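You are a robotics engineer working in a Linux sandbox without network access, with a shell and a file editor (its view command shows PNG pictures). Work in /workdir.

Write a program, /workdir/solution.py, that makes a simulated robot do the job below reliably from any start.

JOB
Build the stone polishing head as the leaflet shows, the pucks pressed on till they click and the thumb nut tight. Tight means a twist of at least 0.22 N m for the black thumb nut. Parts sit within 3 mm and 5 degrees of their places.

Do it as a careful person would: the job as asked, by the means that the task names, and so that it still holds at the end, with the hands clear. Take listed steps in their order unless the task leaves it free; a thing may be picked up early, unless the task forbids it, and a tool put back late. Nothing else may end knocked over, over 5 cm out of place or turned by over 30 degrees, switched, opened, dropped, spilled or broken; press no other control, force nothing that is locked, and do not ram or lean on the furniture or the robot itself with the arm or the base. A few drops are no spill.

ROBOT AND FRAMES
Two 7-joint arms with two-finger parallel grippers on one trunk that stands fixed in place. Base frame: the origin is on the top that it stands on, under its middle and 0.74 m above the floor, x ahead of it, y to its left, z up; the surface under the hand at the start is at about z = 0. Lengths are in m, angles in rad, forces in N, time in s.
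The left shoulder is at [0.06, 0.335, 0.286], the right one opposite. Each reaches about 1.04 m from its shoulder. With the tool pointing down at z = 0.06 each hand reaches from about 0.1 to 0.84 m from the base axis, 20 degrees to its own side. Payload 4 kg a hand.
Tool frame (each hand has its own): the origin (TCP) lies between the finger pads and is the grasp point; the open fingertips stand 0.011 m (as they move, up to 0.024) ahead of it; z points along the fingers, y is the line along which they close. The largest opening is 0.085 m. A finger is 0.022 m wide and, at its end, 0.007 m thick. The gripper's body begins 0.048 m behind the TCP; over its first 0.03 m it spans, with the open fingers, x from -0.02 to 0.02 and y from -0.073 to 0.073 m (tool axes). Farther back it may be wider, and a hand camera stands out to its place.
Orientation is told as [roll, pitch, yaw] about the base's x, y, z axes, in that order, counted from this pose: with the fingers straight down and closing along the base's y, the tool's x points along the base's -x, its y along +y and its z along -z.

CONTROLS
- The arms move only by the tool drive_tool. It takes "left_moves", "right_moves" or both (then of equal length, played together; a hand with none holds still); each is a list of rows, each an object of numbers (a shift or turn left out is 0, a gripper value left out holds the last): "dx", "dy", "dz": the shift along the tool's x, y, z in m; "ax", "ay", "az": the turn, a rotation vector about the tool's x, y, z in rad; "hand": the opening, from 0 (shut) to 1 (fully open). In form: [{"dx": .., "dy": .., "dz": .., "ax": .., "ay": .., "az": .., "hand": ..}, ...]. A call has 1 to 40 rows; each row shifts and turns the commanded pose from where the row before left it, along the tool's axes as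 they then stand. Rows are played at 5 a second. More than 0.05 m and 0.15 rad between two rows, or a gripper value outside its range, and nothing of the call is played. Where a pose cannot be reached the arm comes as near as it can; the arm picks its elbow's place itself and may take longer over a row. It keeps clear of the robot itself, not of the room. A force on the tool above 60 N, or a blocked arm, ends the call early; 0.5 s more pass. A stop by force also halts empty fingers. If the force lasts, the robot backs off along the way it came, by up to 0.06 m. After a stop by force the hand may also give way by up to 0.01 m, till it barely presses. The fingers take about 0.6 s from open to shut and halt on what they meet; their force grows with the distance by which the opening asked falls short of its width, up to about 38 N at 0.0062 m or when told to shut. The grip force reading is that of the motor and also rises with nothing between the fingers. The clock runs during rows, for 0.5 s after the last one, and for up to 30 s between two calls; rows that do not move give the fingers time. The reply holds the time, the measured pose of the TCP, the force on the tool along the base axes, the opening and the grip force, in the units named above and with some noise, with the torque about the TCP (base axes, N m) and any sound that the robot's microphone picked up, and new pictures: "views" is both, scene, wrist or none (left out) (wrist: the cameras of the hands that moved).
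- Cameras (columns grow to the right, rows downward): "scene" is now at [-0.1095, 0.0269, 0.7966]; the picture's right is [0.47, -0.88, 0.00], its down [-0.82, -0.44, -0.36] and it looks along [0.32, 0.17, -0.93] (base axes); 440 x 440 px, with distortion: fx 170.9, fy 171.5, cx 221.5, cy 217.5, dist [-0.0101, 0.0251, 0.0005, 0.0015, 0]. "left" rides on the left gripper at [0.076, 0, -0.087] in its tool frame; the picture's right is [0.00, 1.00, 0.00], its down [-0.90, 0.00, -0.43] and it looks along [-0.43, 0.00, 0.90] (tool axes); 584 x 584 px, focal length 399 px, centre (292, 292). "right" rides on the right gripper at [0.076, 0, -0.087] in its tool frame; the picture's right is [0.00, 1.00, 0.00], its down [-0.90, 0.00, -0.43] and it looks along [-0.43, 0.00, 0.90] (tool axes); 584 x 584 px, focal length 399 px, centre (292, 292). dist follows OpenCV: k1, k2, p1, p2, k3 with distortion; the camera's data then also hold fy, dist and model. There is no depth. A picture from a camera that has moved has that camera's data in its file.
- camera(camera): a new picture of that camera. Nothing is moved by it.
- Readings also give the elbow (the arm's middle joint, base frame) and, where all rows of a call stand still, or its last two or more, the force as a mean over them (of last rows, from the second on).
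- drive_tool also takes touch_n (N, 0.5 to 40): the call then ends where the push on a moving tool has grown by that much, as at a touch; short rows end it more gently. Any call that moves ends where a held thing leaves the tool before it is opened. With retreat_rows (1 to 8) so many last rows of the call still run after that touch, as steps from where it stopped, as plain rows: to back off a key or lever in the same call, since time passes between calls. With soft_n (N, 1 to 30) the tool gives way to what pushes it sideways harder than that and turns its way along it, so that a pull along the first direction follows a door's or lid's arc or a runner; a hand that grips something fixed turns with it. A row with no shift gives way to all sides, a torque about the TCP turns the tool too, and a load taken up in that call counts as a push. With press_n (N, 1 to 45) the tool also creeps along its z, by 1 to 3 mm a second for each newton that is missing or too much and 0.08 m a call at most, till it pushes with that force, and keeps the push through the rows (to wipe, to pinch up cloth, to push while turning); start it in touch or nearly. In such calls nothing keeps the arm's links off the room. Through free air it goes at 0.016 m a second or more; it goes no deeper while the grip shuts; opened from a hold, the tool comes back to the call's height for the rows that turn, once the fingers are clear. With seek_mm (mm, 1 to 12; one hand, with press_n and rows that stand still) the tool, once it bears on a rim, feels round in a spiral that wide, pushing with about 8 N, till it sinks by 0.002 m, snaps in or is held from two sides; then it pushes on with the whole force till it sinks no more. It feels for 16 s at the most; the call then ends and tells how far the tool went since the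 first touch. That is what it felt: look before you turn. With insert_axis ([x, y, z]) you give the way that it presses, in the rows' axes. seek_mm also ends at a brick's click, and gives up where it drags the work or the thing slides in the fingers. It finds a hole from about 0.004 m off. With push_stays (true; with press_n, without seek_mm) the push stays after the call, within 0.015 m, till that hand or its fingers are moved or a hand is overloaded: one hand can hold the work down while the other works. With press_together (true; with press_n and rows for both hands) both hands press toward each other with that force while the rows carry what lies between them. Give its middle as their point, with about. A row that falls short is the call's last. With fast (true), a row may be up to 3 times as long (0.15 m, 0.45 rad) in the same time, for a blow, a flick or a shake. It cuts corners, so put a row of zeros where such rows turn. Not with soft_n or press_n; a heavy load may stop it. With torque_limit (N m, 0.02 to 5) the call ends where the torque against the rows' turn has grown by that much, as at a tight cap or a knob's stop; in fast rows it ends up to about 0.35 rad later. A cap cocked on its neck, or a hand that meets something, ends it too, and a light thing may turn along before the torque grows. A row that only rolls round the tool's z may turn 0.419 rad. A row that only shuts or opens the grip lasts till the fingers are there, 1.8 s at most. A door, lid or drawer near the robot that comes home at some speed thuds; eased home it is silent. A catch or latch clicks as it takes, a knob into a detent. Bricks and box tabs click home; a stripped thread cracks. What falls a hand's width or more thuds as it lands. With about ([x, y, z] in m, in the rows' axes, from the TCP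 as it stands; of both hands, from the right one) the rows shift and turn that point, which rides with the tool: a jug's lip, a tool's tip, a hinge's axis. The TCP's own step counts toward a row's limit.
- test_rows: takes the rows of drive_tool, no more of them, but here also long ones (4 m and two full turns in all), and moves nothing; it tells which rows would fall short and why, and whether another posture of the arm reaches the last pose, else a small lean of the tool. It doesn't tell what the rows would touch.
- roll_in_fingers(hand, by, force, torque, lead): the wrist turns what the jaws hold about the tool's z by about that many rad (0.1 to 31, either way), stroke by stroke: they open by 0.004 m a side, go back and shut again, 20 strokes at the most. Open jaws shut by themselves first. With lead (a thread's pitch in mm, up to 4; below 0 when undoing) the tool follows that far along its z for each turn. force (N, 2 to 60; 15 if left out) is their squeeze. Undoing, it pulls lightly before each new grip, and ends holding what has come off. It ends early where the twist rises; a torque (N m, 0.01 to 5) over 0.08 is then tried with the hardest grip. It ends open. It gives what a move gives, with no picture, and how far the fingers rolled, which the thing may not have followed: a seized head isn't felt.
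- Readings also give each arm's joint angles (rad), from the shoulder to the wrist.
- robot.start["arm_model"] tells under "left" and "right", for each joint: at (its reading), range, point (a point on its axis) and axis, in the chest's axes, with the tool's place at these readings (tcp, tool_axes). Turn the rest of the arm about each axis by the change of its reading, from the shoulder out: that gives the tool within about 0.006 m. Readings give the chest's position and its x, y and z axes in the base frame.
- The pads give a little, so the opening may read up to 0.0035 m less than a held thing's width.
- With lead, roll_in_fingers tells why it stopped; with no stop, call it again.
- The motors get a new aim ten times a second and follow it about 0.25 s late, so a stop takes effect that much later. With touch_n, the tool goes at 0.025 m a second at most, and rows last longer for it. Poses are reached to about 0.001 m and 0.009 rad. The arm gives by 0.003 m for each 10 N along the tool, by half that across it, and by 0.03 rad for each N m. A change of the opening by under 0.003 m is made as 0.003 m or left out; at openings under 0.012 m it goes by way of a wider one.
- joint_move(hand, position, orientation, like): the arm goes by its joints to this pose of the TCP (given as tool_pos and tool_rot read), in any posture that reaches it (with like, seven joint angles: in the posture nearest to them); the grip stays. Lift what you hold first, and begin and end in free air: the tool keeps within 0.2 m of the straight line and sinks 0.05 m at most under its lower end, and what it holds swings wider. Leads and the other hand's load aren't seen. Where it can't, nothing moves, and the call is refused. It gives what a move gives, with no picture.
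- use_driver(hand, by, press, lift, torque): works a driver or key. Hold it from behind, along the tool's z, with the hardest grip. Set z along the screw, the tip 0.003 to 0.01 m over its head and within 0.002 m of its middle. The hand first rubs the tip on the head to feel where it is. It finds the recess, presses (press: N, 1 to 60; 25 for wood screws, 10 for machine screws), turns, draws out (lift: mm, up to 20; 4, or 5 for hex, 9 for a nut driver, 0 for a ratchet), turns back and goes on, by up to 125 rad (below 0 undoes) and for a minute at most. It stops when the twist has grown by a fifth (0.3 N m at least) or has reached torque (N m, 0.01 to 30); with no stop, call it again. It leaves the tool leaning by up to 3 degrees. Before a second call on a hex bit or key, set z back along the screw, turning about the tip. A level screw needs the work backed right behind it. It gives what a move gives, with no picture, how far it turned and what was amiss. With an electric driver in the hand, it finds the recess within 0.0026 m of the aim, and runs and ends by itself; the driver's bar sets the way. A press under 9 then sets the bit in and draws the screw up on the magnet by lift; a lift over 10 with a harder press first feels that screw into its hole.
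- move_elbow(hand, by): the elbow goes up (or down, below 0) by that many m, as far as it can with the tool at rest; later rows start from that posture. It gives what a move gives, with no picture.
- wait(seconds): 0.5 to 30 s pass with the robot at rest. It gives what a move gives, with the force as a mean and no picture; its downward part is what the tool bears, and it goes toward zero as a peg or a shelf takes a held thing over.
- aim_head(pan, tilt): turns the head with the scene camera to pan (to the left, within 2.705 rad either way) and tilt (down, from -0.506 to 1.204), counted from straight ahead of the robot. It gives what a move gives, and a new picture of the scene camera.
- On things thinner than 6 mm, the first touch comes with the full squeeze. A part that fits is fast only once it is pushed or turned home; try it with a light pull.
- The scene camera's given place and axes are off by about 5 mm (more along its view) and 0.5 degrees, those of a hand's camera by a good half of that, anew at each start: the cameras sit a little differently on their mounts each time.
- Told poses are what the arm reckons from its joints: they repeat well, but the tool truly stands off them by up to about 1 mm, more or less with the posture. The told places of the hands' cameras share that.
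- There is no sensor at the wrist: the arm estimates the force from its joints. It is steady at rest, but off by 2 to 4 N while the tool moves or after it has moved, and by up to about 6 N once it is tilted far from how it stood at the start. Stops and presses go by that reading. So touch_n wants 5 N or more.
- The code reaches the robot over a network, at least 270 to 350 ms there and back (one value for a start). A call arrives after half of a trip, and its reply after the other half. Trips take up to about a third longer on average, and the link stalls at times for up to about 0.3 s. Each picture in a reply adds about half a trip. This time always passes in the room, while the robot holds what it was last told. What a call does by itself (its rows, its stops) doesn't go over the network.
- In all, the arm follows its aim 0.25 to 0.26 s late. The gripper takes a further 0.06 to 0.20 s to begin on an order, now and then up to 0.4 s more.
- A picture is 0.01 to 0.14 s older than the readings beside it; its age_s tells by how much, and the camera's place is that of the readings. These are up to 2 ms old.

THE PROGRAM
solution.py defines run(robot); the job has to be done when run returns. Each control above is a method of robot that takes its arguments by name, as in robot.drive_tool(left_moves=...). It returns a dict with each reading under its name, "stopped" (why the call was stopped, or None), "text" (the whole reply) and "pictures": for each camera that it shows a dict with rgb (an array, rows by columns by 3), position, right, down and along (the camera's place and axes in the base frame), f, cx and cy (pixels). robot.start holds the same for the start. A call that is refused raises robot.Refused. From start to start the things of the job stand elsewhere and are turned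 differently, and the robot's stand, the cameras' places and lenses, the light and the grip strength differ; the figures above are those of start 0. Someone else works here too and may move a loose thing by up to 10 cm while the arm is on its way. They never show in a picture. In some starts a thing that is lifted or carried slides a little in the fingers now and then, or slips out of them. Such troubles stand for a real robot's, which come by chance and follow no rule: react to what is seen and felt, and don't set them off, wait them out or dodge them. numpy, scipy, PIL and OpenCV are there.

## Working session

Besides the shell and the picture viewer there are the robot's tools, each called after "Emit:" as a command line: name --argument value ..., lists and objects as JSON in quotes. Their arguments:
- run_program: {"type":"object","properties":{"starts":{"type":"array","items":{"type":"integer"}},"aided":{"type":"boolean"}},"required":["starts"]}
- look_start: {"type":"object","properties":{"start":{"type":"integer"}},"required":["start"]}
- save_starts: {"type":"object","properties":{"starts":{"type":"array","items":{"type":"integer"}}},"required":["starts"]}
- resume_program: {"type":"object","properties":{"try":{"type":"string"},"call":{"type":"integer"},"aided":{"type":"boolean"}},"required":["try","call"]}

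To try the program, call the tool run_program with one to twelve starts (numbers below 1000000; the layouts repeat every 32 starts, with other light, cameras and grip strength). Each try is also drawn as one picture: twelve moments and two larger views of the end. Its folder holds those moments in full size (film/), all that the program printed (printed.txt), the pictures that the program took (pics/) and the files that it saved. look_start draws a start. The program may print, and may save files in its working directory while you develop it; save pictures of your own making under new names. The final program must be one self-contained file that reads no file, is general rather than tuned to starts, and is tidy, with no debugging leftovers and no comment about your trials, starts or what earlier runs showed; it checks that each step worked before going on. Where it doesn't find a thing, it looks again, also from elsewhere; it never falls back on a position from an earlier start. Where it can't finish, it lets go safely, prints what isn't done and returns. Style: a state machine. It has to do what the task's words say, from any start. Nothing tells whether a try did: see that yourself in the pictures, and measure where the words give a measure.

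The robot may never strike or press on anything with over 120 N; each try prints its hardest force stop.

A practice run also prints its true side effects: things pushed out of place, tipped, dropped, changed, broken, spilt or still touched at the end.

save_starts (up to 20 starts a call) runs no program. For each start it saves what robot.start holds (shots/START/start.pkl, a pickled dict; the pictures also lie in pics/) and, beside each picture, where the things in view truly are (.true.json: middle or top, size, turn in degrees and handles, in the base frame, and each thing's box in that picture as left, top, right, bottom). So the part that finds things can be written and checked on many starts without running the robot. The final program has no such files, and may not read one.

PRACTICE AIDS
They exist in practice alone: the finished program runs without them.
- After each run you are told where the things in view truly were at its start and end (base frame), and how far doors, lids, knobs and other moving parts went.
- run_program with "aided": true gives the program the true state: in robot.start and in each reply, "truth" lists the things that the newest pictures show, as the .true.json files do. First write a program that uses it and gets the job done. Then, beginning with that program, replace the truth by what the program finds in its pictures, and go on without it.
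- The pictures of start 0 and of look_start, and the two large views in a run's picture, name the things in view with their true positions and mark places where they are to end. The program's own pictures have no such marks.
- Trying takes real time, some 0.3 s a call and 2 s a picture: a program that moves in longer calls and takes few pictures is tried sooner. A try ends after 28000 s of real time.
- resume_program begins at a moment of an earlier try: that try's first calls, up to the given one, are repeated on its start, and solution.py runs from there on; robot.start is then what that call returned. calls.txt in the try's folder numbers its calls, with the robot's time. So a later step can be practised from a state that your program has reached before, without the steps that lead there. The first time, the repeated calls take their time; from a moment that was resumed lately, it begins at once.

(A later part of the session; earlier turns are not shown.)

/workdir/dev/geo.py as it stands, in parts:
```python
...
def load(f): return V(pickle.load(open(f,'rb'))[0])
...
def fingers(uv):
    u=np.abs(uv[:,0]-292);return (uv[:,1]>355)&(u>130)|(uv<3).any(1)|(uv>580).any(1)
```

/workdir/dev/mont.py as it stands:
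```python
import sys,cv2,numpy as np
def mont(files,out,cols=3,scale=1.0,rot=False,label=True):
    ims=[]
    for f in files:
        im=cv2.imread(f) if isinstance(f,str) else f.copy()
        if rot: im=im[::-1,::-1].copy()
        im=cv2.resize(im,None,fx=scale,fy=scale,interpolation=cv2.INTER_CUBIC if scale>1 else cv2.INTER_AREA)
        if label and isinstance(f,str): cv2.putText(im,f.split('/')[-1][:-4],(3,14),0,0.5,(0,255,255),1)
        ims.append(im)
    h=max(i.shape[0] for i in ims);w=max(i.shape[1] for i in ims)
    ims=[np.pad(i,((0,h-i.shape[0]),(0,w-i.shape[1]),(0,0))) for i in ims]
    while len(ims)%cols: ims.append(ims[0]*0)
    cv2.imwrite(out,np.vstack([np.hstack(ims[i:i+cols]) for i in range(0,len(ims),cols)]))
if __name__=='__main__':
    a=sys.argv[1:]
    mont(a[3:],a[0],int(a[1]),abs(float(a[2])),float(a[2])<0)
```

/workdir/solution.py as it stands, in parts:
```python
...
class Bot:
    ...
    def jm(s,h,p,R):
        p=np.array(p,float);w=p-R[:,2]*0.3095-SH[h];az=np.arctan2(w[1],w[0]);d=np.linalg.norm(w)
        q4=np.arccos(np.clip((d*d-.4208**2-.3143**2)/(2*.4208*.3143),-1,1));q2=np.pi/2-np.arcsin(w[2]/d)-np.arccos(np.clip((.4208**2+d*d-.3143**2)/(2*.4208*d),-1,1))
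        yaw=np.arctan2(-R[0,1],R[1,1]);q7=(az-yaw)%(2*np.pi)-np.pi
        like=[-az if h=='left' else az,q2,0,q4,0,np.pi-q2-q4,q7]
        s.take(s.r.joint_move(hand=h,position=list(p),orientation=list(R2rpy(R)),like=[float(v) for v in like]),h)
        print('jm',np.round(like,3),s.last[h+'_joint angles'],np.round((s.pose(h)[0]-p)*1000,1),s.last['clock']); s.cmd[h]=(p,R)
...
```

View /workdir/dev/m.png

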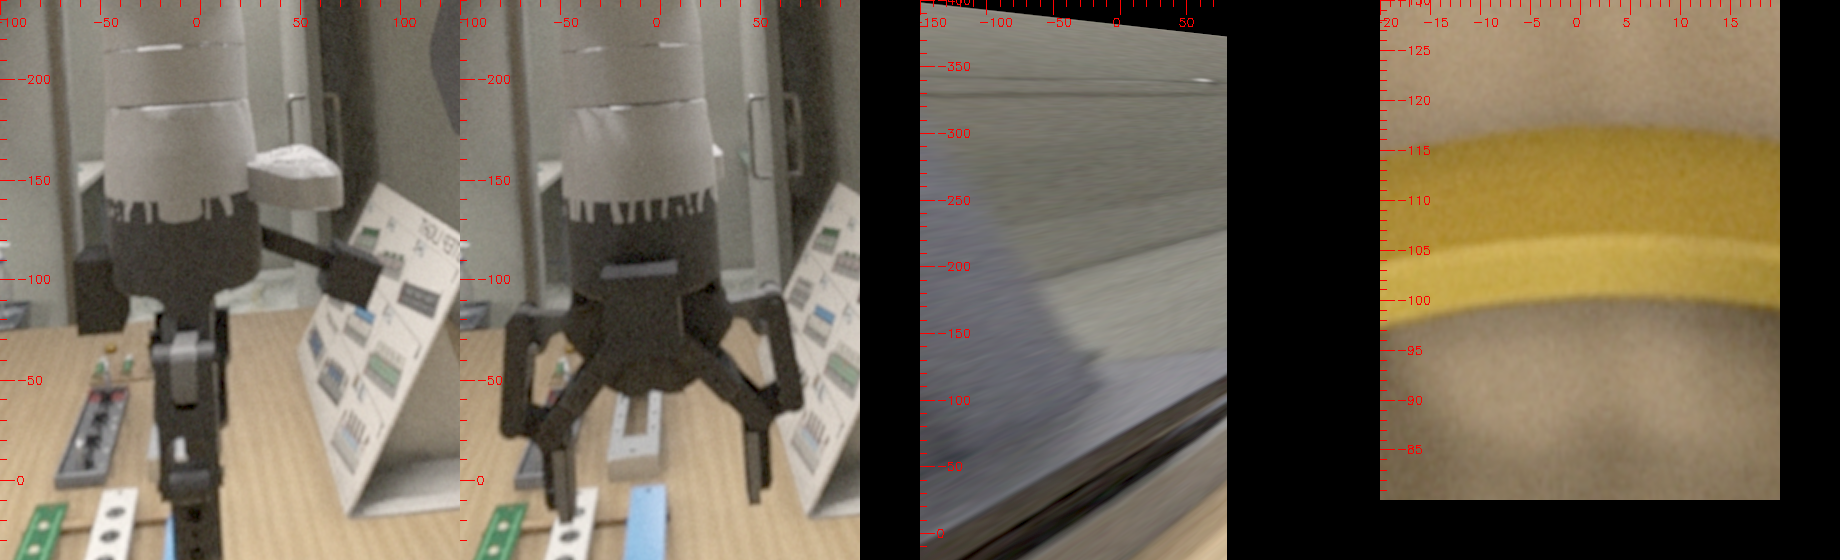

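View /workdir/dev/m2.png

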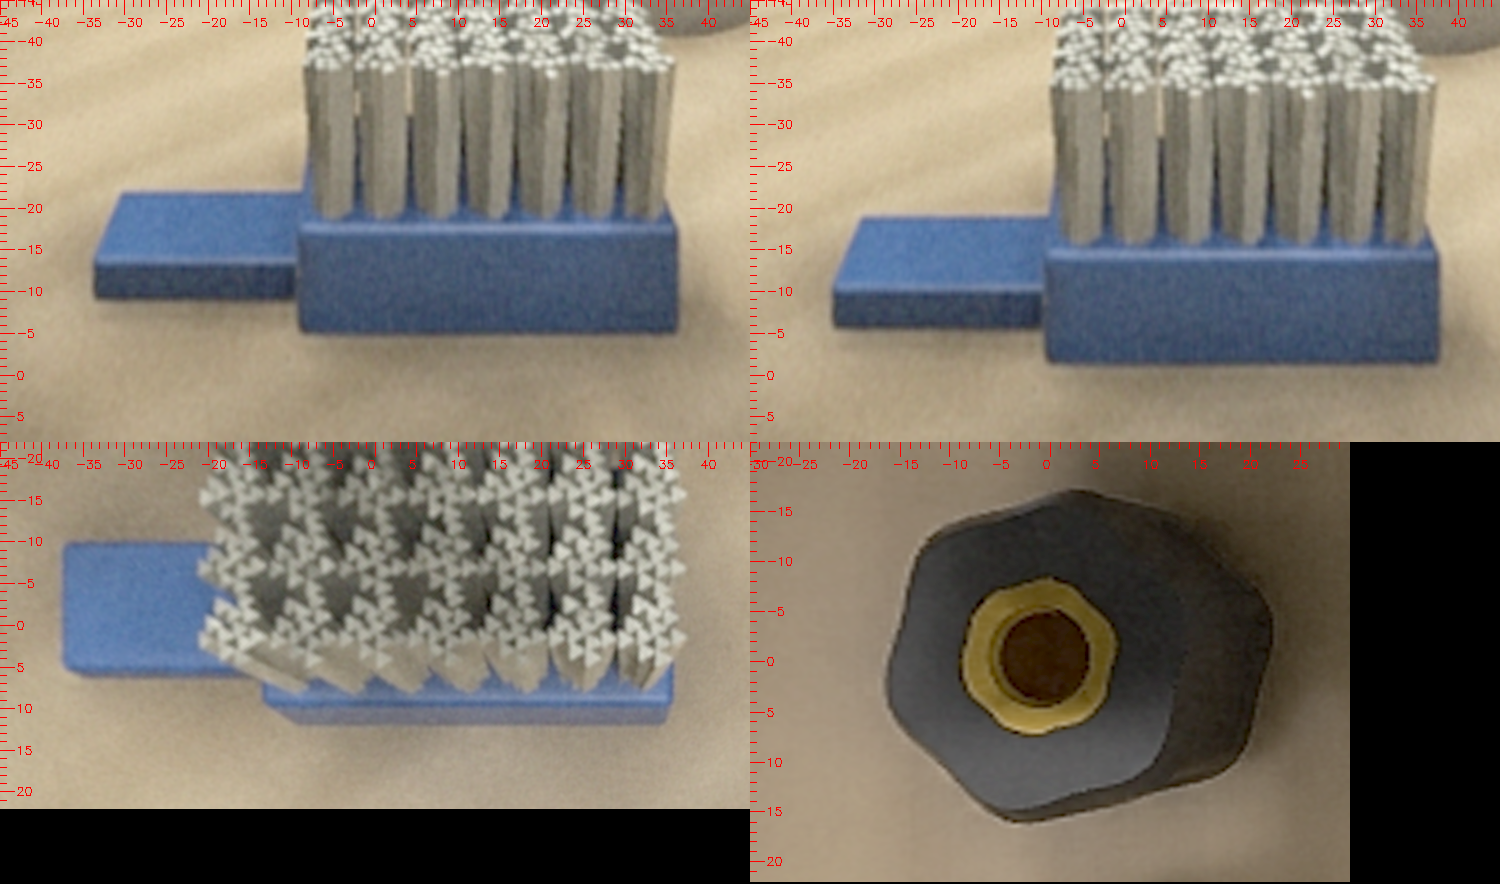

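```bash
cd /workdir
mkdir -p src; cat > src/a_model.py <<'E'
"""Builds the stone polishing head in the order of its leaflet.

Cushion rings and pucks go on the pegs of the drive disc, brush blocks in its
pockets, washer and thumb nut on its stud, and the splash ring round its rim.
Things are found by colour and then located by fitting their edges in the hand
cameras' pictures.  The class Job at the end is the state machine.

Lengths are in m and angles in rad.  A place is a 4 x 4 matrix in the base
frame.  A hand pose is [x, y, z, heading, tilt]: heading is the direction of the
hand's camera side, and tilt leans the wrist to that side about the line along
which the fingers close, so that a part held with a tilt still stays level.
"""
import itertools
from collections import namedtuple

import cv2
import numpy as np
from scipy import ndimage
from scipy.spatial.transform import Rotation

MM = 0.001
TURN = 2 * np.pi


# ------------------------------------------------------------------ geometry

def wrap(angle, period=TURN):
    return (angle + period / 2) % period - period / 2


def direction(angle):
    return np.stack([np.cos(angle), np.sin(angle)], axis=-1)


def length(vectors):
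    return np.linalg.norm(vectors, axis=-1)


def bearing(vectors):
    return np.arctan2(vectors[..., 1], vectors[..., 0])


def make_place(position, axes):
    place = np.eye(4)
    place[:3, :3], place[:3, 3] = axes, position
    return place


def offset(step):
    """The place given by a shift (step[:3]) and a rotation vector (step[3:])."""
    return make_place(step[:3], Rotation.from_rotvec(step[3:]).as_matrix())


def level(x=0.0, y=0.0, z=0.0, yaw=0.0):
    return offset([x, y, z, 0.0, 0.0, yaw])


def apply(place, points):
    return points @ place[:3, :3].T + place[:3, 3]


def inverse(place):
    return np.linalg.inv(place)


def yaw_of(place):
    return bearing(place[:3, 0])


def circle(radius, z, count):
    return np.c_[np.reshape(radius, (-1, 1)) * direction(np.arange(count) * TURN / count), np.full(count, z)]


def lattice(*axes):
    return np.array(list(itertools.product(*axes)), float)


# -------------------------------------------------------------------- shapes

class Shape:
    """A thing in its own frame (origin in the middle of its foot), built from sizes in mm.

    It consists of points on its edges, solids that hide such points, and marks:
    points that show a known colour.
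    """

    def __init__(self):
        self.points = np.zeros((0, 3))
        self.tangents = np.zeros((0, 3))
        self.solids = []
        self.marks = []

    def loop(self, points):
        tangents = np.roll(points, -1, axis=0) - np.roll(points, 1, axis=0)
        return self._edge(points, tangents)

    def rim(self, radius, z):
        return self.loop(circle(radius, z, int(np.clip(3 * radius, 20, 140))))

    def line(self, start, end):
        span = np.subtract(end, start)
        count = max(2, int(length(span) / 2.5))
        shares = (np.arange(count) + 0.7) / (count + 0.4)
        return self._edge(start + np.outer(shares, span), np.tile(span, (count, 1)))

    def _edge(self, points, tangents):
        self.points = np.vstack([self.points, points * MM])
        self.tangents = np.vstack([self.tangents, tangents / length(tangents)[:, None]])
        return self

    def tube(self, inner, outer, bottom, top):
        self.solids.append((np.eye(4), True, np.array([inner or -9, bottom]) * MM, np.array([outer, top]) * MM))
        return self

    def block(self, low, high):
        self.solids.append((np.eye(4), False, np.array(low) * MM, np.array(high) * MM))
        return self

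    def box_edges(self, low, high):
        for start, end in itertools.combinations(lattice(*zip(low, high)), 2):
            if np.count_nonzero(end - start) == 1:
                self.line(start, end)
        return self

    def mark(self, colour, *points):
        self.marks.append((colour, np.vstack(points) * MM))
        return self

    def add(self, other, place):
        self.points = np.vstack([self.points, apply(place, other.points)])
        self.tangents = np.vstack([self.tangents, other.tangents @ place[:3, :3].T])
        self.solids += [(into @ inverse(place), *rest) for into, *rest in other.solids]
        return self

    def hides(self, points, eye):
        """Which of the points the solids hide from the eye (both in the shape's frame)."""
        rays = eye - points
        rays /= length(rays)[:, None]
        steps = np.r_[0.8, 1.5, np.arange(2.5, 62, 2.5)] * MM
        samples = points[:, None] + rays[:, None] * steps[:, None]
        hidden = np.zeros(len(points), bool)
        for into, is_round, low, high in self.solids:
            local = apply(into, samples)
            if is_round:
                local = np.stack([length(local[..., :2]), local[..., 2]], axis=-1)
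            hidden |= ((local > low + 0.1 * MM) & (local < high - 0.1 * MM)).all(axis=-1).any(axis=1)
        return hidden

    def corners(self):
        """For each solid, points whose hull encloses it."""
        for into, is_round, low, high in self.solids:
            if is_round:
                yield apply(inverse(into), np.vstack([circle(high[0], z, 24) for z in (low[1], high[1])]))
            else:
                yield apply(inverse(into), lattice(*zip(low, high)))


def ring_shape():
    shape = Shape().rim(22, 10).rim(22, 0).rim(8.6, 10).rim(8.6, 0).tube(8.6, 22, 0, 10)
    return shape.mark('red', circle(12, 10, 10), circle(19, 10, 16)).mark('wood', circle(27, 0, 24))


def puck_shape():
    shape = Shape().rim(24.3, 22).rim(25, 0).rim(25, 15.6).tube(0, 25, 0, 15.6).tube(8, 24.3, 15.6, 22)
    return shape.mark('green', circle(15, 22, 13), circle(21, 22, 19)).mark('wood', circle(30, 0, 24))


def brush_shape():
    base, tongue = ((-24, -14, 0), (24, 14, 14)), ((-51, -8, 4.5), (-24, 8, 9.5))
    shape = Shape().box_edges(*base).box_edges(*tongue).block(*base).block(*tongue)
    shape.block((-23, -13, 14), (23, 13, 34))
    shape.mark('blue', lattice((-48, -42, -36, -30), (-5, 0, 5), (9.5,)),
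               lattice((-18, -6, 6, 18), (-14, 14), (8,)), lattice((24,), (-8, 0, 8), (8,)))
    shape.mark('bristle', lattice((-18, -9, 0, 9, 18), (-9, 0, 9), (33,)))
    return shape.mark('wood', lattice((-20, -7, 7, 20), (-19, 19), (0,)), lattice((29,), (-10, 0, 10), (0,)),
                      lattice((-48, -39, -30), (-14, 14), (0,)), lattice((-57,), (-5, 5), (0,)))


def washer_shape():
    shape = Shape().rim(27.8, 8.8).rim(28, 0).rim(4.6, 9).tube(4.6, 27.8, 0, 8.8)
    return shape.mark('brass', circle(10, 9, 8), circle(24, 9, 20)).mark('wood', circle(33, 0, 24))


def nut_shape():
    lobes = 16 + np.cos(6 * np.arange(54) * TURN / 54)
    shape = Shape().loop(circle(lobes, 16, 54)).loop(circle(lobes, 0, 54)).rim(7.5, 16).rim(4.6, 16)
    shape.tube(0, 15, 0, 16).mark('dark', circle(12, 16, 18)).mark('brass', circle(6.1, 16, 10))
    return shape.mark('wood', circle(22, 0, 24))


def splash_shape():
    shape = Shape().rim(107, 28).rim(100.7, 28).rim(107, 0).rim(100.7, 0).tube(100.7, 107, 0, 28)
    return shape.mark('brass', circle(104, 27, 60)).mark('wood', circle(116, 0, 30), circle(88, 0, 30))


PLATE = 18 * MM
PEGS = [level(yaw=k * TURN / 3) @ level(70 * MM, 0, PLATE) for k in range(3)]
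POCKETS = [level(yaw=(k + 0.5) * TURN / 3) @ level(68 * MM, 0, PLATE) for k in range(3)]


def disc_shape():
    shape = Shape().rim(108, 7).rim(98.5, 18).rim(100, 16.5).tube(0, 108, 0, 7).tube(0, 100, 7, 16.5)
    shape.tube(0, 98.5, 16.5, 18).rim(3, 43).tube(0, 4, 18, 42)
    peg = Shape().rim(6, 20).rim(8, 18).rim(8, 0).tube(0, 8, 0, 18).tube(0, 6, 18, 20)
    pocket = Shape().block((24.6, -17.6, 0), (27.6, 17.6, 4)).line((24.6, -14, 0), (24.6, 14, 0))
    for side in (-1, 1):
        near, far = sorted((14.6 * side, 17.6 * side))
        pocket.block((-27.6, near, 0), (24.6, far, 4))
        pocket.line((-24, near, 0), (24, near, 0)).line((-24, far, 0), (24, far, 0))
    for peg_place, pocket_place in zip(PEGS, POCKETS):
        shape.add(peg, peg_place).add(pocket, pocket_place)
    shape.mark('steel', circle(35, 18, 12), circle(96, 18, 36), circle(105, 7, 24))
    return shape.mark('wood', circle(116, 0, 48))


# radius and height: of the whole thing.  width: between the fingers.  period: the turn after
# which it looks the same (0 if round).  patch: colour, inner and outer radius and height of the
# patch by which it is spotted.
Kind = namedtuple('Kind', 'name shape radius height width period patch')
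RING = Kind('cushion ring', ring_shape(), 0.022, 0.010, 0.044, 0, ('red', 0.009, 0.021, 0.007))
PUCK = Kind('puck', puck_shape(), 0.025, 0.022, 0.050, 0, ('green', 0.009, 0.024, 0.021))
BRUSH = Kind('brush block', brush_shape(), 0.028, 0.034, 0.028, TURN, ('blue', 0.0, 0.007, 0.009))
WASHER = Kind('washer', washer_shape(), 0.028, 0.009, 0.056, 0, ('brass', 0.006, 0.027, 0.007))
NUT = Kind('thumb nut', nut_shape(), 0.017, 0.016, 0.031, TURN / 6, ('dark', 0.008, 0.016, 0.012))
SPLASH = Kind('splash ring', splash_shape(), 0.107, 0.028, 0.0063, 0, ('brass', 0.100, 0.108, 0.022))
DISC = Kind('drive disc', disc_shape(), 0.108, 0.043, None, TURN / 3, ('steel', 0.0, 0.104, 0.014))
KINDS = (DISC, RING, PUCK, BRUSH, WASHER, NUT, SPLASH)


# ---------------------------------------------------------------------- hand

FULL_OPENING = 0.085
FINGER_HALF_WIDTH = 0.011


def tip_reach(opening):
    """How far the fingertips stand ahead of the TCP."""
    return np.sqrt(0.0567 ** 2 - (opening / 2 - 0.0055) ** 2) - 0.032


def finger_corners(opening):
    """Points, in the tool frame, whose hulls enclose the fingers and their links."""
    tip, pad = tip_reach(opening), opening / 2
    for side in ([1, 1, 1], [1, -1, 1]):
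        yield side * np.vstack([lattice((-0.011, 0.011), (pad, pad + 0.007), (tip,)),
                                lattice((-0.012, 0.012), (pad, pad + 0.015), (tip - 0.038,))])
        yield side * np.vstack([lattice((-0.02, 0.02), (pad + 0.002, pad + 0.032), (tip - 0.034,)),
                                lattice((-0.02, 0.02), (0.008, 0.075), (-0.06,))])
    yield lattice((-0.02, 0.02), (-0.03, 0.03), (-0.048, -0.06))
E
cat > src/b_vision.py <<'E'


# -------------------------------------------------------------------- vision

def chroma(rgb):
    """Brightness, and red and blue against green on a log scale."""
    smooth = cv2.GaussianBlur(rgb.astype(np.float32), (0, 0), 1.0)
    log = np.log(smooth + 6)
    return smooth, np.stack([log[..., 0] - log[..., 1], log[..., 2] - log[..., 1]], axis=-1)


def wood_tone(picture):
    """The chroma of the table top in this camera: the most orange of its common colours."""
    smooth, tones = chroma(picture['rgb'])
    tones = tones[(smooth[..., 1] > 45) & (tones[..., 0] < 0.45) & (tones[..., 1] > -0.7)]
    orange = tones @ [0.5, -0.87]
    tone = tones[orange > np.percentile(orange, 80)].mean(axis=0)
    for _ in range(6):
        tone = tones[length(tones - tone) < 0.09].mean(axis=0)
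    return tone


class View:
    """A picture with its camera.  `clear` tells the pixels that the own hand leaves free."""

    def __init__(self, picture, tone, mount=(0,) * 6):
        self.rgb = picture['rgb'].astype(np.float32)
        left, _, right = np.linalg.svd(np.column_stack([picture[axis] for axis in ('right', 'down', 'along')]))
        self.told = make_place(picture['position'], left @ right)
        self.place = self.told @ offset(mount)
        self.focal = np.array([picture['f'], picture.get('fy', picture['f'])])
        self.centre = np.array([picture['cx'], picture['cy']]) - 0.5
        self.distortion = picture.get('dist')
        self.clear = np.zeros(self.rgb.shape[:2], bool)
        self.clear[3:-3, 3:-3] = True
        self.colours = self._classify(tone)

    def _classify(self, tone):
        smooth, tones = chroma(self.rgb)
        red, blue = np.moveaxis(tones - tone, -1, 0)
        orange = 0.5 * red - 0.87 * blue
        wood = (abs(0.87 * red + 0.5 * blue) < 0.08) & (orange > -0.14) & (orange < 0.2)
        light = smooth[..., 1] / (np.median(smooth[wood, 1]) if wood.any() else 110)
        glare = smooth[..., :2].min(axis=-1) > 235
        colours = {'wood': wood & ~glare, 'red': (red > 0.3) & (blue > -0.25),
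                   'green': (red < -0.33) & (blue < 0.2), 'blue': (blue > 0.44) & (red < -0.24),
                   'brass': (blue < -0.26) & (red < 0.3) | glare}
        colours['steel'] = (orange < -0.17) & ~colours['green'] & ~colours['blue'] | glare
        colours['dark'] = colours['steel'] & (light < 0.65) | (light < 0.2)
        colours['bristle'] = (orange < -0.08) & ~colours['green'] & ~colours['blue']
        return colours

    @property
    def eye(self):
        return self.place[:3, 3]

    def project(self, points, place=None):
        place = self.place if place is None else place
        local = (points - place[:3, 3]) @ place[:3, :3]
        flat = np.clip(local[..., :2] / np.maximum(local[..., 2:], 1e-3), -4, 4)
        if self.distortion is not None:
            square = (flat ** 2).sum(axis=-1, keepdims=True)
            flat = flat * (1 + self.distortion[0] * square + self.distortion[1] * square ** 2)
        return flat * self.focal + self.centre

    def read(self, layer, pixels):
        """The values of a layer at the pixels; those outside read as its border."""
        index = np.clip(np.rint(pixels), 0, np.array(layer.shape[::-1]) - 1).astype(int)
        return layer[index[..., 1], index[..., 0]]

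    def shows(self, colour, points):
        return self.read(self.colours[colour] & self.clear, self.project(points))

    def without(self, place, hulls, margin):
        """A copy of `clear` without the hulls of these sets of points, grown by a margin in pixels."""
        covered = np.zeros(self.clear.shape, np.uint8)
        for points in hulls:
            pixels = np.rint(self.project(apply(place, points))).astype(np.int32)
            cv2.fillConvexPoly(covered, cv2.convexHull(pixels), 1)
        return self.clear & ~cv2.dilate(covered, np.ones((2 * margin + 1,) * 2, np.uint8)).astype(bool)

    def edge_strength(self, pixels, normals, reach):
        """The colour gradient across each edge point, at steps of half a pixel within the reach."""
        steps = np.arange(-2 * reach - 4, 2 * reach + 5) / 2
        across = pixels[:, None] + normals[:, None] * steps[:, None]
        along = normals[:, None, ::-1] * [1, -1]
        profile = sum(cv2.remap(self.rgb, (across + k * along).astype(np.float32), None, cv2.INTER_LINEAR,
                                borderMode=cv2.BORDER_REPLICATE) for k in (-1.2, 0, 1.2)) / 3
        return 2 * length(ndimage.gaussian_filter1d(profile, 1.2, axis=1, order=1))[:, 4:-4]


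def match(view, shape, place, span, step, yaws=(0.0,), skip=()):
    """Shifts and turns a shape till its marks best show their colours.  Gives (score, place)."""
    shifts = np.arange(-round(span / step), round(span / step) + 1) * step
    shifts = lattice(shifts, shifts, (0,))
    best = (0.0, place)
    for yaw in yaws:
        turned = place @ level(yaw=yaw)
        eye = apply(inverse(turned), view.eye)
        shares = []
        for colour, points in shape.marks:
            points = points[~shape.hides(points, eye)]
            if colour not in skip:
                pixels = view.project(apply(turned, points) + shifts[:, None])
                seen = view.read(view.clear, pixels)
                hits = (view.read(view.colours[colour], pixels) & seen).sum(axis=1)
                shares.append(hits / np.maximum(seen.sum(axis=1), 0.65 * len(points) + 1e-6))
        scores = np.prod(shares, axis=0)
        if scores.max() > best[0]:
            top = shifts[scores.argmax()]
            plateau = (scores > 0.97 * scores.max()) & (length(shifts - top) < 4 * step)
            best = (scores.max(), level(*shifts[plateau].mean(axis=0)) @ turned)
    return best


def candidates(view, kind, floor):
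    """Points where a patch of the kind's colour and size lies at that floor's height."""
    colour, inner, outer, height = kind.patch
    cell = 0.002 if outer < 0.05 else 0.004
    ticks = np.arange(-0.5, 0.5, cell) * (1 if view.distortion is None else 2)
    middle = view.eye + view.place[:3, 2] * view.eye[2] / max(-view.place[2, 2], 0.7)
    ground = np.stack(np.broadcast_arrays(middle[0] + ticks[:, None], middle[1] + ticks, floor + height), axis=-1)
    patch = view.shows(colour, ground).astype(np.float32)
    side = np.arange(-int(outer / cell) - 10, int(outer / cell) + 11) * cell
    radius = np.hypot(side[:, None], side)
    inside = (radius >= inner) & (radius <= outer)
    beyond = (radius > outer + 5 * cell) & (radius < outer + 10 * cell)
    response = cv2.filter2D(patch, -1, inside / inside.sum() - beyond / beyond.sum(), borderType=cv2.BORDER_CONSTANT)
    peaks = (response > 0.3) & (response == ndimage.maximum_filter(response, 15))
    return ground[peaks][np.argsort(-response[peaks])][:, :2]


Sighting = namedtuple('Sighting', 'kind place score')


def spot(view, kind, floor=0.0, near=None):
    """The things of a kind that a picture shows standing on the table, or on a floor above it."""
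    found, tried = [], []
    for point in candidates(view, kind, floor):
        if len(tried) == 14 or any(length(point - other) < 0.025 for other in tried):
            continue
        if near is not None and length(point - near[0]) > near[1]:
            continue
        tried.append(point)
        place, skip = level(*point, floor), ('wood',) if floor else ()
        if kind is BRUSH:
            _, place = match(view, kind.shape, place, 0.045, 0.005, np.arange(24) * TURN / 24, skip)
        yaws = np.arange(-3, 4) * 0.05 if kind is BRUSH else (0.0,)
        score, place = match(view, kind.shape, place, 0.01, 0.0015, yaws, skip)
        if score > 0.4:
            found.append(Sighting(kind, place, score))
    found.sort(key=lambda sighting: -sighting.score)
    return [a for i, a in enumerate(found)
            if all(length(a.place[:2, 3] - b.place[:2, 3]) > 1.2 * kind.radius for b in found[:i])]


class Edges:
    """The points on a shape's edges that a view can see."""

    def __init__(self, view, shape, place, clear=None):
        clear = view.clear if clear is None else clear
        keep = view.read(clear, view.project(apply(place, shape.points)))
        keep[keep] = ~shape.hides(shape.points[keep], apply(inverse(place), view.eye))
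        self.view, self.points, self.tangents = view, shape.points[keep], shape.tangents[keep]

    def linearise(self, project, count):
        """Pixels, normals and the motion across the edge per unit of each of the parameters."""
        pixels = project(self.points, np.zeros(count))
        along = project(self.points + self.tangents * 1e-4, np.zeros(count)) - pixels
        normals = along[:, ::-1] * [1, -1] / np.maximum(length(along), 1e-9)[:, None]
        motion = [((project(self.points, step) - pixels) * normals).sum(axis=1) for step in np.eye(count) * 1e-5]
        return pixels, normals, np.transpose(motion) / 1e-5

    def misses(self, pixels, normals, reach):
        """How far the picture's edge lies from each point, and how much that counts."""
        strength = self.view.edge_strength(pixels, normals, reach)
        peak = strength.argmax(axis=1)
        inner = np.clip(peak, 1, 4 * reach - 1)
        before, top, after = (strength[np.arange(len(peak)), inner + k] for k in (-1, 0, 1))
        miss = (inner + 0.5 * (before - after) / np.minimum(before - 2 * top + after, -1e-6)) / 2 - reach
        sure = (peak == inner) * np.clip((top - 2.5) / 6, 0, 1)
        return np.where(sure > 0, miss, 0), sure


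def robust_step(motion, miss, sure, prior, sigma):
    """The least-squares step that removes the misses, with a pull of the parameters back by `prior`."""
    free = sigma > 0
    step = np.zeros(len(sigma))
    for scale in (2.0, 1.0, 0.6, 0.6):
        weights = 0.2 * sure / (1 + ((miss - motion @ step) / scale) ** 2)
        weighted = motion[:, free].T * weights
        step[free] = np.linalg.solve(weighted @ motion[:, free] + np.diag(sigma[free] ** -2.0),
                                     weighted @ miss - prior[free] / sigma[free] ** 2)
    return step


Fit = namedtuple('Fit', 'place share')


def fit(view, shape, place, span, sigma, clear=None):
    """Lays a shape's edges on the picture's.  Gives the place and the share of edge points that agree.

    span and sigma hold, for the three shifts and three turns in the shape's frame, how far
    to search and how far the place may be off (0: not at all).
    """
    span, sigma, moved = np.array(span, float), np.array(sigma, float), np.zeros(6)
    edges = Edges(view, shape, place, clear)
    if len(edges.points) < 12:
        return Fit(place, 0.0)

    def project(points, step):
        return view.project(apply(place @ offset(moved + step), points))

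    for _ in range(2):
        pixels, normals, motion = edges.linearise(project, 6)
        travel = np.percentile(abs(motion), 90, axis=0) * span
        most = 15 if np.count_nonzero(span) < 3 else 8
        counts = np.minimum(np.ceil(travel), most).astype(int)
        steps = lattice(*[np.linspace(-s, s, 2 * n + 1) for s, n in zip(span, counts)])
        shifts = steps @ motion.T
        reach = int(abs(shifts).max()) + 2
        strength = view.edge_strength(pixels, normals, reach)
        strength = strength / (strength + 12)
        strength = ndimage.gaussian_filter1d(strength, max(1.0, travel.max() / most), axis=1)
        scores = strength[np.arange(len(pixels)), np.rint(2 * (shifts + reach)).astype(int)].sum(axis=1)
        moved += steps[scores.argmax()]
        span = span * 1.5 / np.maximum(counts, 1.5)
    edges = Edges(view, shape, place @ offset(moved), clear)
    if len(edges.points) < 12:
        return Fit(place, 0.0)
    for reach in (3, 2, 2, 2):
        pixels, normals, motion = edges.linearise(project, 6)
        miss, sure = edges.misses(pixels, normals, reach)
        moved += robust_step(motion, miss, sure, moved, sigma)
    return Fit(place @ offset(moved), np.mean((sure > 0.15) & (abs(miss) < 1.0)))


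def best_turn(view, shape, place, period, clear=None):
    """The place, turned about its z so that the shape's edges meet the strongest edges of the picture."""
    def strength(turned):
        edges = Edges(view, shape, turned, clear)
        if len(edges.points) < 12:
            return 0.0
        pixels, normals, _ = edges.linearise(lambda points, _: view.project(apply(turned, points)), 1)
        peaks = view.edge_strength(pixels, normals, 2).max(axis=1)
        return np.mean(peaks / (peaks + 12))

    return max((place @ level(yaw=yaw) for yaw in np.arange(-30, 30) * period / 60), key=strength)


def calibrate(views, shape, places, disc, disc_sigma):
    """Finds how the camera sits on its mount from several views of the disc.

    places holds where each view by itself puts the disc.  Gives the mount's error, the disc's
    place and the share of edge points that agree.
    """
    sigma = np.r_[0.003, 0.003, 0.005, 0.006, 0.006, 0.006, disc_sigma]
    edges = [Edges(view, shape, place) for view, place in zip(views, places)]
    state = np.zeros(12)
    for round_ in range(7):
        rows = []
        for edge, place in zip(edges, places):
            def project(points, step, view=edge.view):
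                total = state + step
                return view.project(apply(disc @ offset(total[6:]), points), view.told @ offset(total[:6]))

            pixels, normals, motion = edge.linearise(project, 12)
            if round_ < 3:
                miss = ((edge.view.project(apply(place, edge.points)) - pixels) * normals).sum(axis=1)
                rows.append((motion, miss, np.ones(len(miss))))
            else:
                rows.append((motion, *edge.misses(pixels, normals, 2)))
        motion, miss, sure = (np.concatenate(column) for column in zip(*rows))
        state += robust_step(motion, miss, sure, state, sigma)
    return state[:6], disc @ offset(state[6:]), np.mean((sure > 0.15) & (abs(miss) < 1.0))
E
cat > dev/lib.py <<'E'
import glob,sys,types,pickle,json
import numpy as np,cv2
S=types.ModuleType('S')
for f in sorted(glob.glob('/workdir/src/*.py')): exec(compile(open(f).read(),f,'exec'),S.__dict__)
sys.path.insert(0,'/workdir/dev')
from mont import mont
np.set_printoptions(suppress=True,precision=4,linewidth=170)
def tool(r,h): return S.make_place(r[h+'_tool_pos'],S.Rotation.from_euler('xyz',r[h+'_tool_rot']).as_matrix()@np.diag([-1.,1,-1]))
def mkview(p,r,h,tone=None,mount=np.zeros(6),margin=14):
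    v=S.View(p,S.wood_tone(p) if tone is None else tone,mount)
    if h!='scene': v.clear=v.without(tool(r,h),S.finger_corners(r[h+'_grip_width']),margin)
    return v
def draw(v,items,scale=1.0,crop=None,mask=True,gamma=0.75):
    im=(255*(v.rgb[...,::-1]/255)**gamma).astype('u1').copy()
    if mask: im[cv2.morphologyEx(v.clear.astype('u1'),cv2.MORPH_GRADIENT,np.ones((2,2)))>0]=(255,0,255)
    im=cv2.resize(im,None,fx=scale,fy=scale,interpolation=cv2.INTER_CUBIC)
    for k,(sh,pl) in enumerate(items):
        e=S.Edges(v,sh,pl)
        for u in v.project(S.apply(pl,e.points)): cv2.circle(im,tuple(np.round(((u+.5)*scale-.5)*16).astype(int)),int(9*scale**.5),[(0,255,255),(255,255,0),(0,0,255)][k%3],-1,cv2.LINE_AA,shift=4)
    if crop is not None:
        c=v.project(crop[0]);im=cv2.getRectSubPix(im,(int(crop[1]*scale),)*2,(float(c[0]*scale),float(c[1]*scale)))
    return im[::-1,::-1].copy()
NAMES={'red cushion ring':'RING','green polishing puck':'PUCK','blue brush block':'BRUSH','brass clamp washer':'WASHER','black thumb nut':'NUT','yellow splash ring':'SPLASH','drive disc':'DISC'}
def truth(things):
    out=[]
    for t in things:
        if t['name'] in NAMES:
            k=getattr(S,NAMES[t['name']]);y=np.radians(t['yaw']);pl=S.level(*t['centre'][:2],t['foot_top_z'][0],y)
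            if k is S.BRUSH: pl=pl@S.level(0.0135)
            if k is S.DISC: pl=pl@S.level(yaw=np.pi/2)
            out.append((k,pl))
    return out
E
cat > dev/t_spot.py <<'E'
from lib import *
import time,collections
st=collections.defaultdict(list);t0=time.time()
for s in range(0,32):
    r=pickle.load(open(f'../shots/{s}/start.pkl','rb'));T=truth(json.load(open(f'../shots/{s}/pics/000_scene.true.json'))['things'])
    for h in sys.argv[1:]:
        v=mkview(r['pictures'][h],r,h)
        for k in S.KINDS:
            F=S.spot(v,k);used=set()
            for f in F:
                d,i=min((S.length(f.place[:2,3]-p[:2,3]),i) for i,(kk,p) in enumerate(T) if kk is k)
                if d<0.02: used.add(i);st[k.name].append((f.score,d*1000,abs(S.wrap(S.yaw_of(f.place)-S.yaw_of(T[i][1]))) if k is S.BRUSH else 0))
                else: print('FP',s,h,k.name,f.place[:2,3],round(f.score,2),round(d,3))
            for i,(kk,p) in enumerate(T):
                if kk is k and i not in used and h!='scene':
                    c=v.read(v.clear,v.project(S.apply(p,k.shape.points))).mean()
                    if c>0.85: print('miss',s,h,k.name,p[:2,3],round(c,2),round(S.match(v,k.shape,p,.008,.001)[0],2))
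for k,a in st.items(): a=np.array(a);print(k,len(a),'score',np.percentile(a[:,0],[0,10,50]),'err',a[:,1].max().round(1),a[:,2].max().round(2))
print(time.time()-t0)
E
cd dev; python3 t_spot.py left right
```

```text
FP 0 left washer [0.3024 0.426 ] 0.54 0.628
miss 0 right brush block [ 0.4537 -0.0984] 1.0 0.0
miss 0 right brush block [ 0.5689 -0.1579] 1.0 0.0
FP 1 right drive disc [ 0.5637 -0.1826] 0.46 0.793
miss 1 right brush block [0.3474 0.065 ] 1.0 0.0
FP 2 left washer [0.8359 0.1584] 0.67 0.791
FP 2 left washer [0.6489 0.1858] 0.5 0.606
miss 2 right brush block [ 0.3686 -0.1108] 1.0 0.0
FP 2 right washer [0.6829 0.0442] 0.56 0.642
FP 2 right washer [0.6332 0.1529] 0.53 0.588
FP 2 right washer [0.8147 0.0709] 0.46 0.771
FP 2 right washer [0.6917 0.2224] 0.41 0.653
FP 3 right drive disc [ 0.8722 -0.3625] 0.42 0.751
FP 3 right drive disc [ 0.873  -0.1795] 0.41 0.641
miss 3 right brush block [ 0.3464 -0.3342] 1.0 0.0
FP 4 left drive disc [0.5881 0.3202] 0.5 0.259
FP 4 left drive disc [0.8313 0.4618] 0.43 0.504
FP 4 left drive disc [0.8201 0.6647] 0.41 0.566
miss 4 left splash ring [0.332 0.625] 1.0 0.0
FP 4 right drive disc [0.6513 0.0961] 0.67 0.42
miss 4 right brush block [0.3499 0.2068] 1.0 0.0
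miss 4 right brush block [ 0.4785 -0.0472] 1.0 0.0
FP 5 left drive disc [0.7857 0.4889] 0.4 0.518
FP 5 right drive disc [ 0.4197 -0.2904] 0.43 0.352
FP 5 right washer [0.6992 0.0666] 0.52 0.367
FP 5 right washer [ 0.86   -0.0264] 0.5 0.531
FP 6 left drive disc [0.561  0.5503] 0.4 0.367
FP 6 right drive disc [ 0.8136 -0.0601] 0.44 0.732
FP 6 right drive disc [0.8127 0.1207] 0.42 0.638
miss 6 right brush block [0.3693 0.1259] 1.0 0.0
miss 7 left brush block [0.4242 0.3801] 0.96 0.0
FP 8 right drive disc [ 0.8469 -0.0174] 0.41 0.546
miss 8 right brush block [0.3373 0.0479] 1.0 0.0
miss 8 right brush block [ 0.3561 -0.2053] 1.0 0.0
miss 8 right brush block [ 0.4753 -0.2201] 1.0 0.0
FP 9 left washer [0.6669 0.3065] 0.48 0.751
FP 9 left washer [0.7206 0.442 ] 0.47 0.886
FP 9 right drive disc [ 0.4446 -0.1538] 0.43 0.383
miss 9 right brush block [ 0.3566 -0.029 ] 1.0 0.0
FP 9 right washer [0.5776 0.322 ] 0.73 0.701
miss 10 left brush block [0.3127 0.3471] 0.92 0.0
miss 10 left brush block [0.3913 0.3127] 1.0 0.0
FP 10 left washer [0.3727 0.7538] 0.51 0.676
FP 10 right drive disc [0.7726 0.122 ] 0.42 0.644
FP 10 right drive disc [ 0.7673 -0.0248] 0.41 0.747
miss 11 right brush block [0.2986 0.1247] 1.0 0.0
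miss 11 right brush block [0.316  0.2319] 1.0 0.0
miss 11 right thumb nut [0.257 0.057] 1.0 0.13
FP 12 right puck [ 0.2354 -0.1607] 0.45 0.179
miss 12 right brush block [0.3506 0.1497] 1.0 0.0
miss 12 right brush block [ 0.5428 -0.0134] 1.0 0.0
miss 13 left brush block [0.4836 0.4296] 1.0 0.0
miss 13 right brush block [0.4695 0.2612] 1.0 0.0
miss 14 right brush block [ 0.3946 -0.2462] 1.0 0.0
FP 15 left drive disc [0.6506 0.2126] 0.44 0.353
miss 15 left brush block [0.4776 0.0586] 1.0 0.0
FP 15 left washer [0.3461 0.5009] 0.45 0.667
FP 15 right drive disc [ 0.628  -0.0739] 0.47 0.372
miss 15 right brush block [0.4776 0.0586] 1.0 0.0
miss 15 right brush block [ 0.3324 -0.1557] 0.94 0.0
FP 16 left drive disc [0.6154 0.1848] 0.44 0.271
miss 16 left brush block [0.4545 0.1147] 1.0 0.0
FP 16 left washer [0.3284 0.533 ] 0.43 0.534
FP 16 right drive disc [ 0.836  -0.1375] 0.45 0.643
FP 16 right drive disc [0.8357 0.0565] 0.45 0.526
FP 16 right puck [ 0.2307 -0.2573] 0.45 0.352
miss 16 right brush block [0.4545 0.1147] 1.0 0.0
miss 17 right brush block [0.4039 0.2401] 1.0 0.0
FP 18 right drive disc [ 0.6119 -0.6544] 0.51 0.824
miss 18 right brush block [ 0.4474 -0.2756] 1.0 0.0
FP 19 left washer [0.3383 0.76  ] 0.43 0.694
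FP 19 left washer [0.7028 0.4823] 0.41 0.652
miss 19 right brush block [0.4674 0.2542] 1.0 0.0
miss 19 right brush block [0.4623 0.1226] 1.0 0.0
FP 20 left drive disc [0.6267 0.2903] 0.43 0.297
FP 20 right drive disc [0.7273 0.0053] 0.4 0.459
miss 20 right brush block [ 0.4123 -0.0093] 1.0 0.0
miss 20 right brush block [0.4553 0.0816] 1.0 0.0
FP 21 right drive disc [0.7882 0.151 ] 0.41 0.621
miss 21 right brush block [0.3842 0.2009] 1.0 0.0
miss 22 left brush block [0.2451 0.2889] 0.88 0.0
FP 22 left washer [0.8087 0.0958] 0.59 0.586
FP 22 left washer [0.8243 0.1575] 0.56 0.607
FP 22 left washer [0.6197 0.136 ] 0.46 0.401
FP 22 right washer [0.6941 0.0349] 0.59 0.473
FP 22 right washer [0.6296 0.1593] 0.52 0.415
FP 22 right washer [0.8064 0.061 ] 0.49 0.584
FP 23 right drive disc [0.8473 0.1553] 0.44 0.587
FP 23 right drive disc [ 0.833  -0.0545] 0.44 0.713
FP 23 right puck [ 0.2269 -0.1127] 0.75 0.223
FP 23 right puck [ 0.2266 -0.1638] 0.53 0.269
miss 23 right brush block [0.4659 0.2855] 1.0 0.0
miss 23 right brush block [0.4313 0.027 ] 1.0 0.0
miss 23 right brush block [0.4456 0.1457] 1.0 0.0
FP 24 left drive disc [0.6202 0.4287] 0.51 0.298
FP 24 left drive disc [0.832  0.5219] 0.44 0.514
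FP 24 left drive disc [0.8327 0.6626] 0.43 0.553
FP 24 right drive disc [0.6302 0.1448] 0.44 0.432
miss 24 right brush block [0.3715 0.246 ] 1.0 0.0
miss 24 right brush block [0.4683 0.0046] 1.0 0.0
FP 25 left washer [0.4418 0.8144] 0.49 0.913
miss 25 right brush block [0.4739 0.2448] 1.0 0.0
miss 25 right brush block [0.5425 0.083 ] 1.0 0.0
miss 25 right brush block [0.4419 0.0171] 1.0 0.0
miss 26 left brush block [0.3722 0.2161] 1.0 0.0
FP 26 left washer [0.6531 0.0072] 0.69 0.622
FP 26 right drive disc [ 0.58   -0.2762] 0.42 0.297
FP 26 right washer [ 0.806  -0.0904] 0.55 0.794
FP 26 right washer [ 0.645  -0.0077] 0.46 0.617
miss 27 left brush block [ 0.5015 -0.0229] 1.0 0.0
FP 27 left washer [0.4933 0.4106] 0.45 0.639
FP 27 right drive disc [ 0.6716 -0.0635] 0.52 0.533
FP 27 right drive disc [ 0.8571 -0.2798] 0.42 0.799
miss 27 right brush block [ 0.4759 -0.2223] 1.0 0.0
miss 27 right brush block [ 0.4629 -0.2998] 1.0 0.0
miss 27 right brush block [ 0.5015 -0.0229] 1.0 0.0
miss 27 right thumb nut [ 0.347 -0.194] 1.0 0.13
miss 28 left brush block [0.4747 0.3404] 1.0 0.0
miss 28 left brush block [0.4506 0.4302] 1.0 0.0
FP 29 right drive disc [0.6228 0.0713] 0.56 0.28
miss 29 right brush block [ 0.5757 -0.1914] 1.0 0.0
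miss 29 right brush block [ 0.3425 -0.2921] 1.0 0.0
FP 30 right drive disc [0.5618 0.1449] 0.53 0.342
miss 30 right brush block [ 0.264  -0.0186] 0.99 0.0
FP 31 left drive disc [0.6226 0.0411] 0.55 0.364
miss 31 left brush block [ 0.4845 -0.0415] 1.0 0.0
FP 31 right drive disc [ 0.8657 -0.207 ] 0.45 0.686
miss 31 right brush block [ 0.4933 -0.3619] 1.0 0.0
miss 31 right brush block [ 0.4845 -0.0415] 0.87 0.0
drive disc 23 score [0.4129 0.4962 0.9295] err 7.4 0.0
cushion ring 48 score [0.4172 0.7899 1.    ] err 11.9 0.0
puck 49 score [0.7188 0.8125 0.9062] err 9.0 0.0
washer 18 score [0.4649 0.7802 1.    ] err 8.3 0.0
thumb nut 12 score [0.526  0.5983 0.95  ] err 5.5 0.0
33.078556299209595
```

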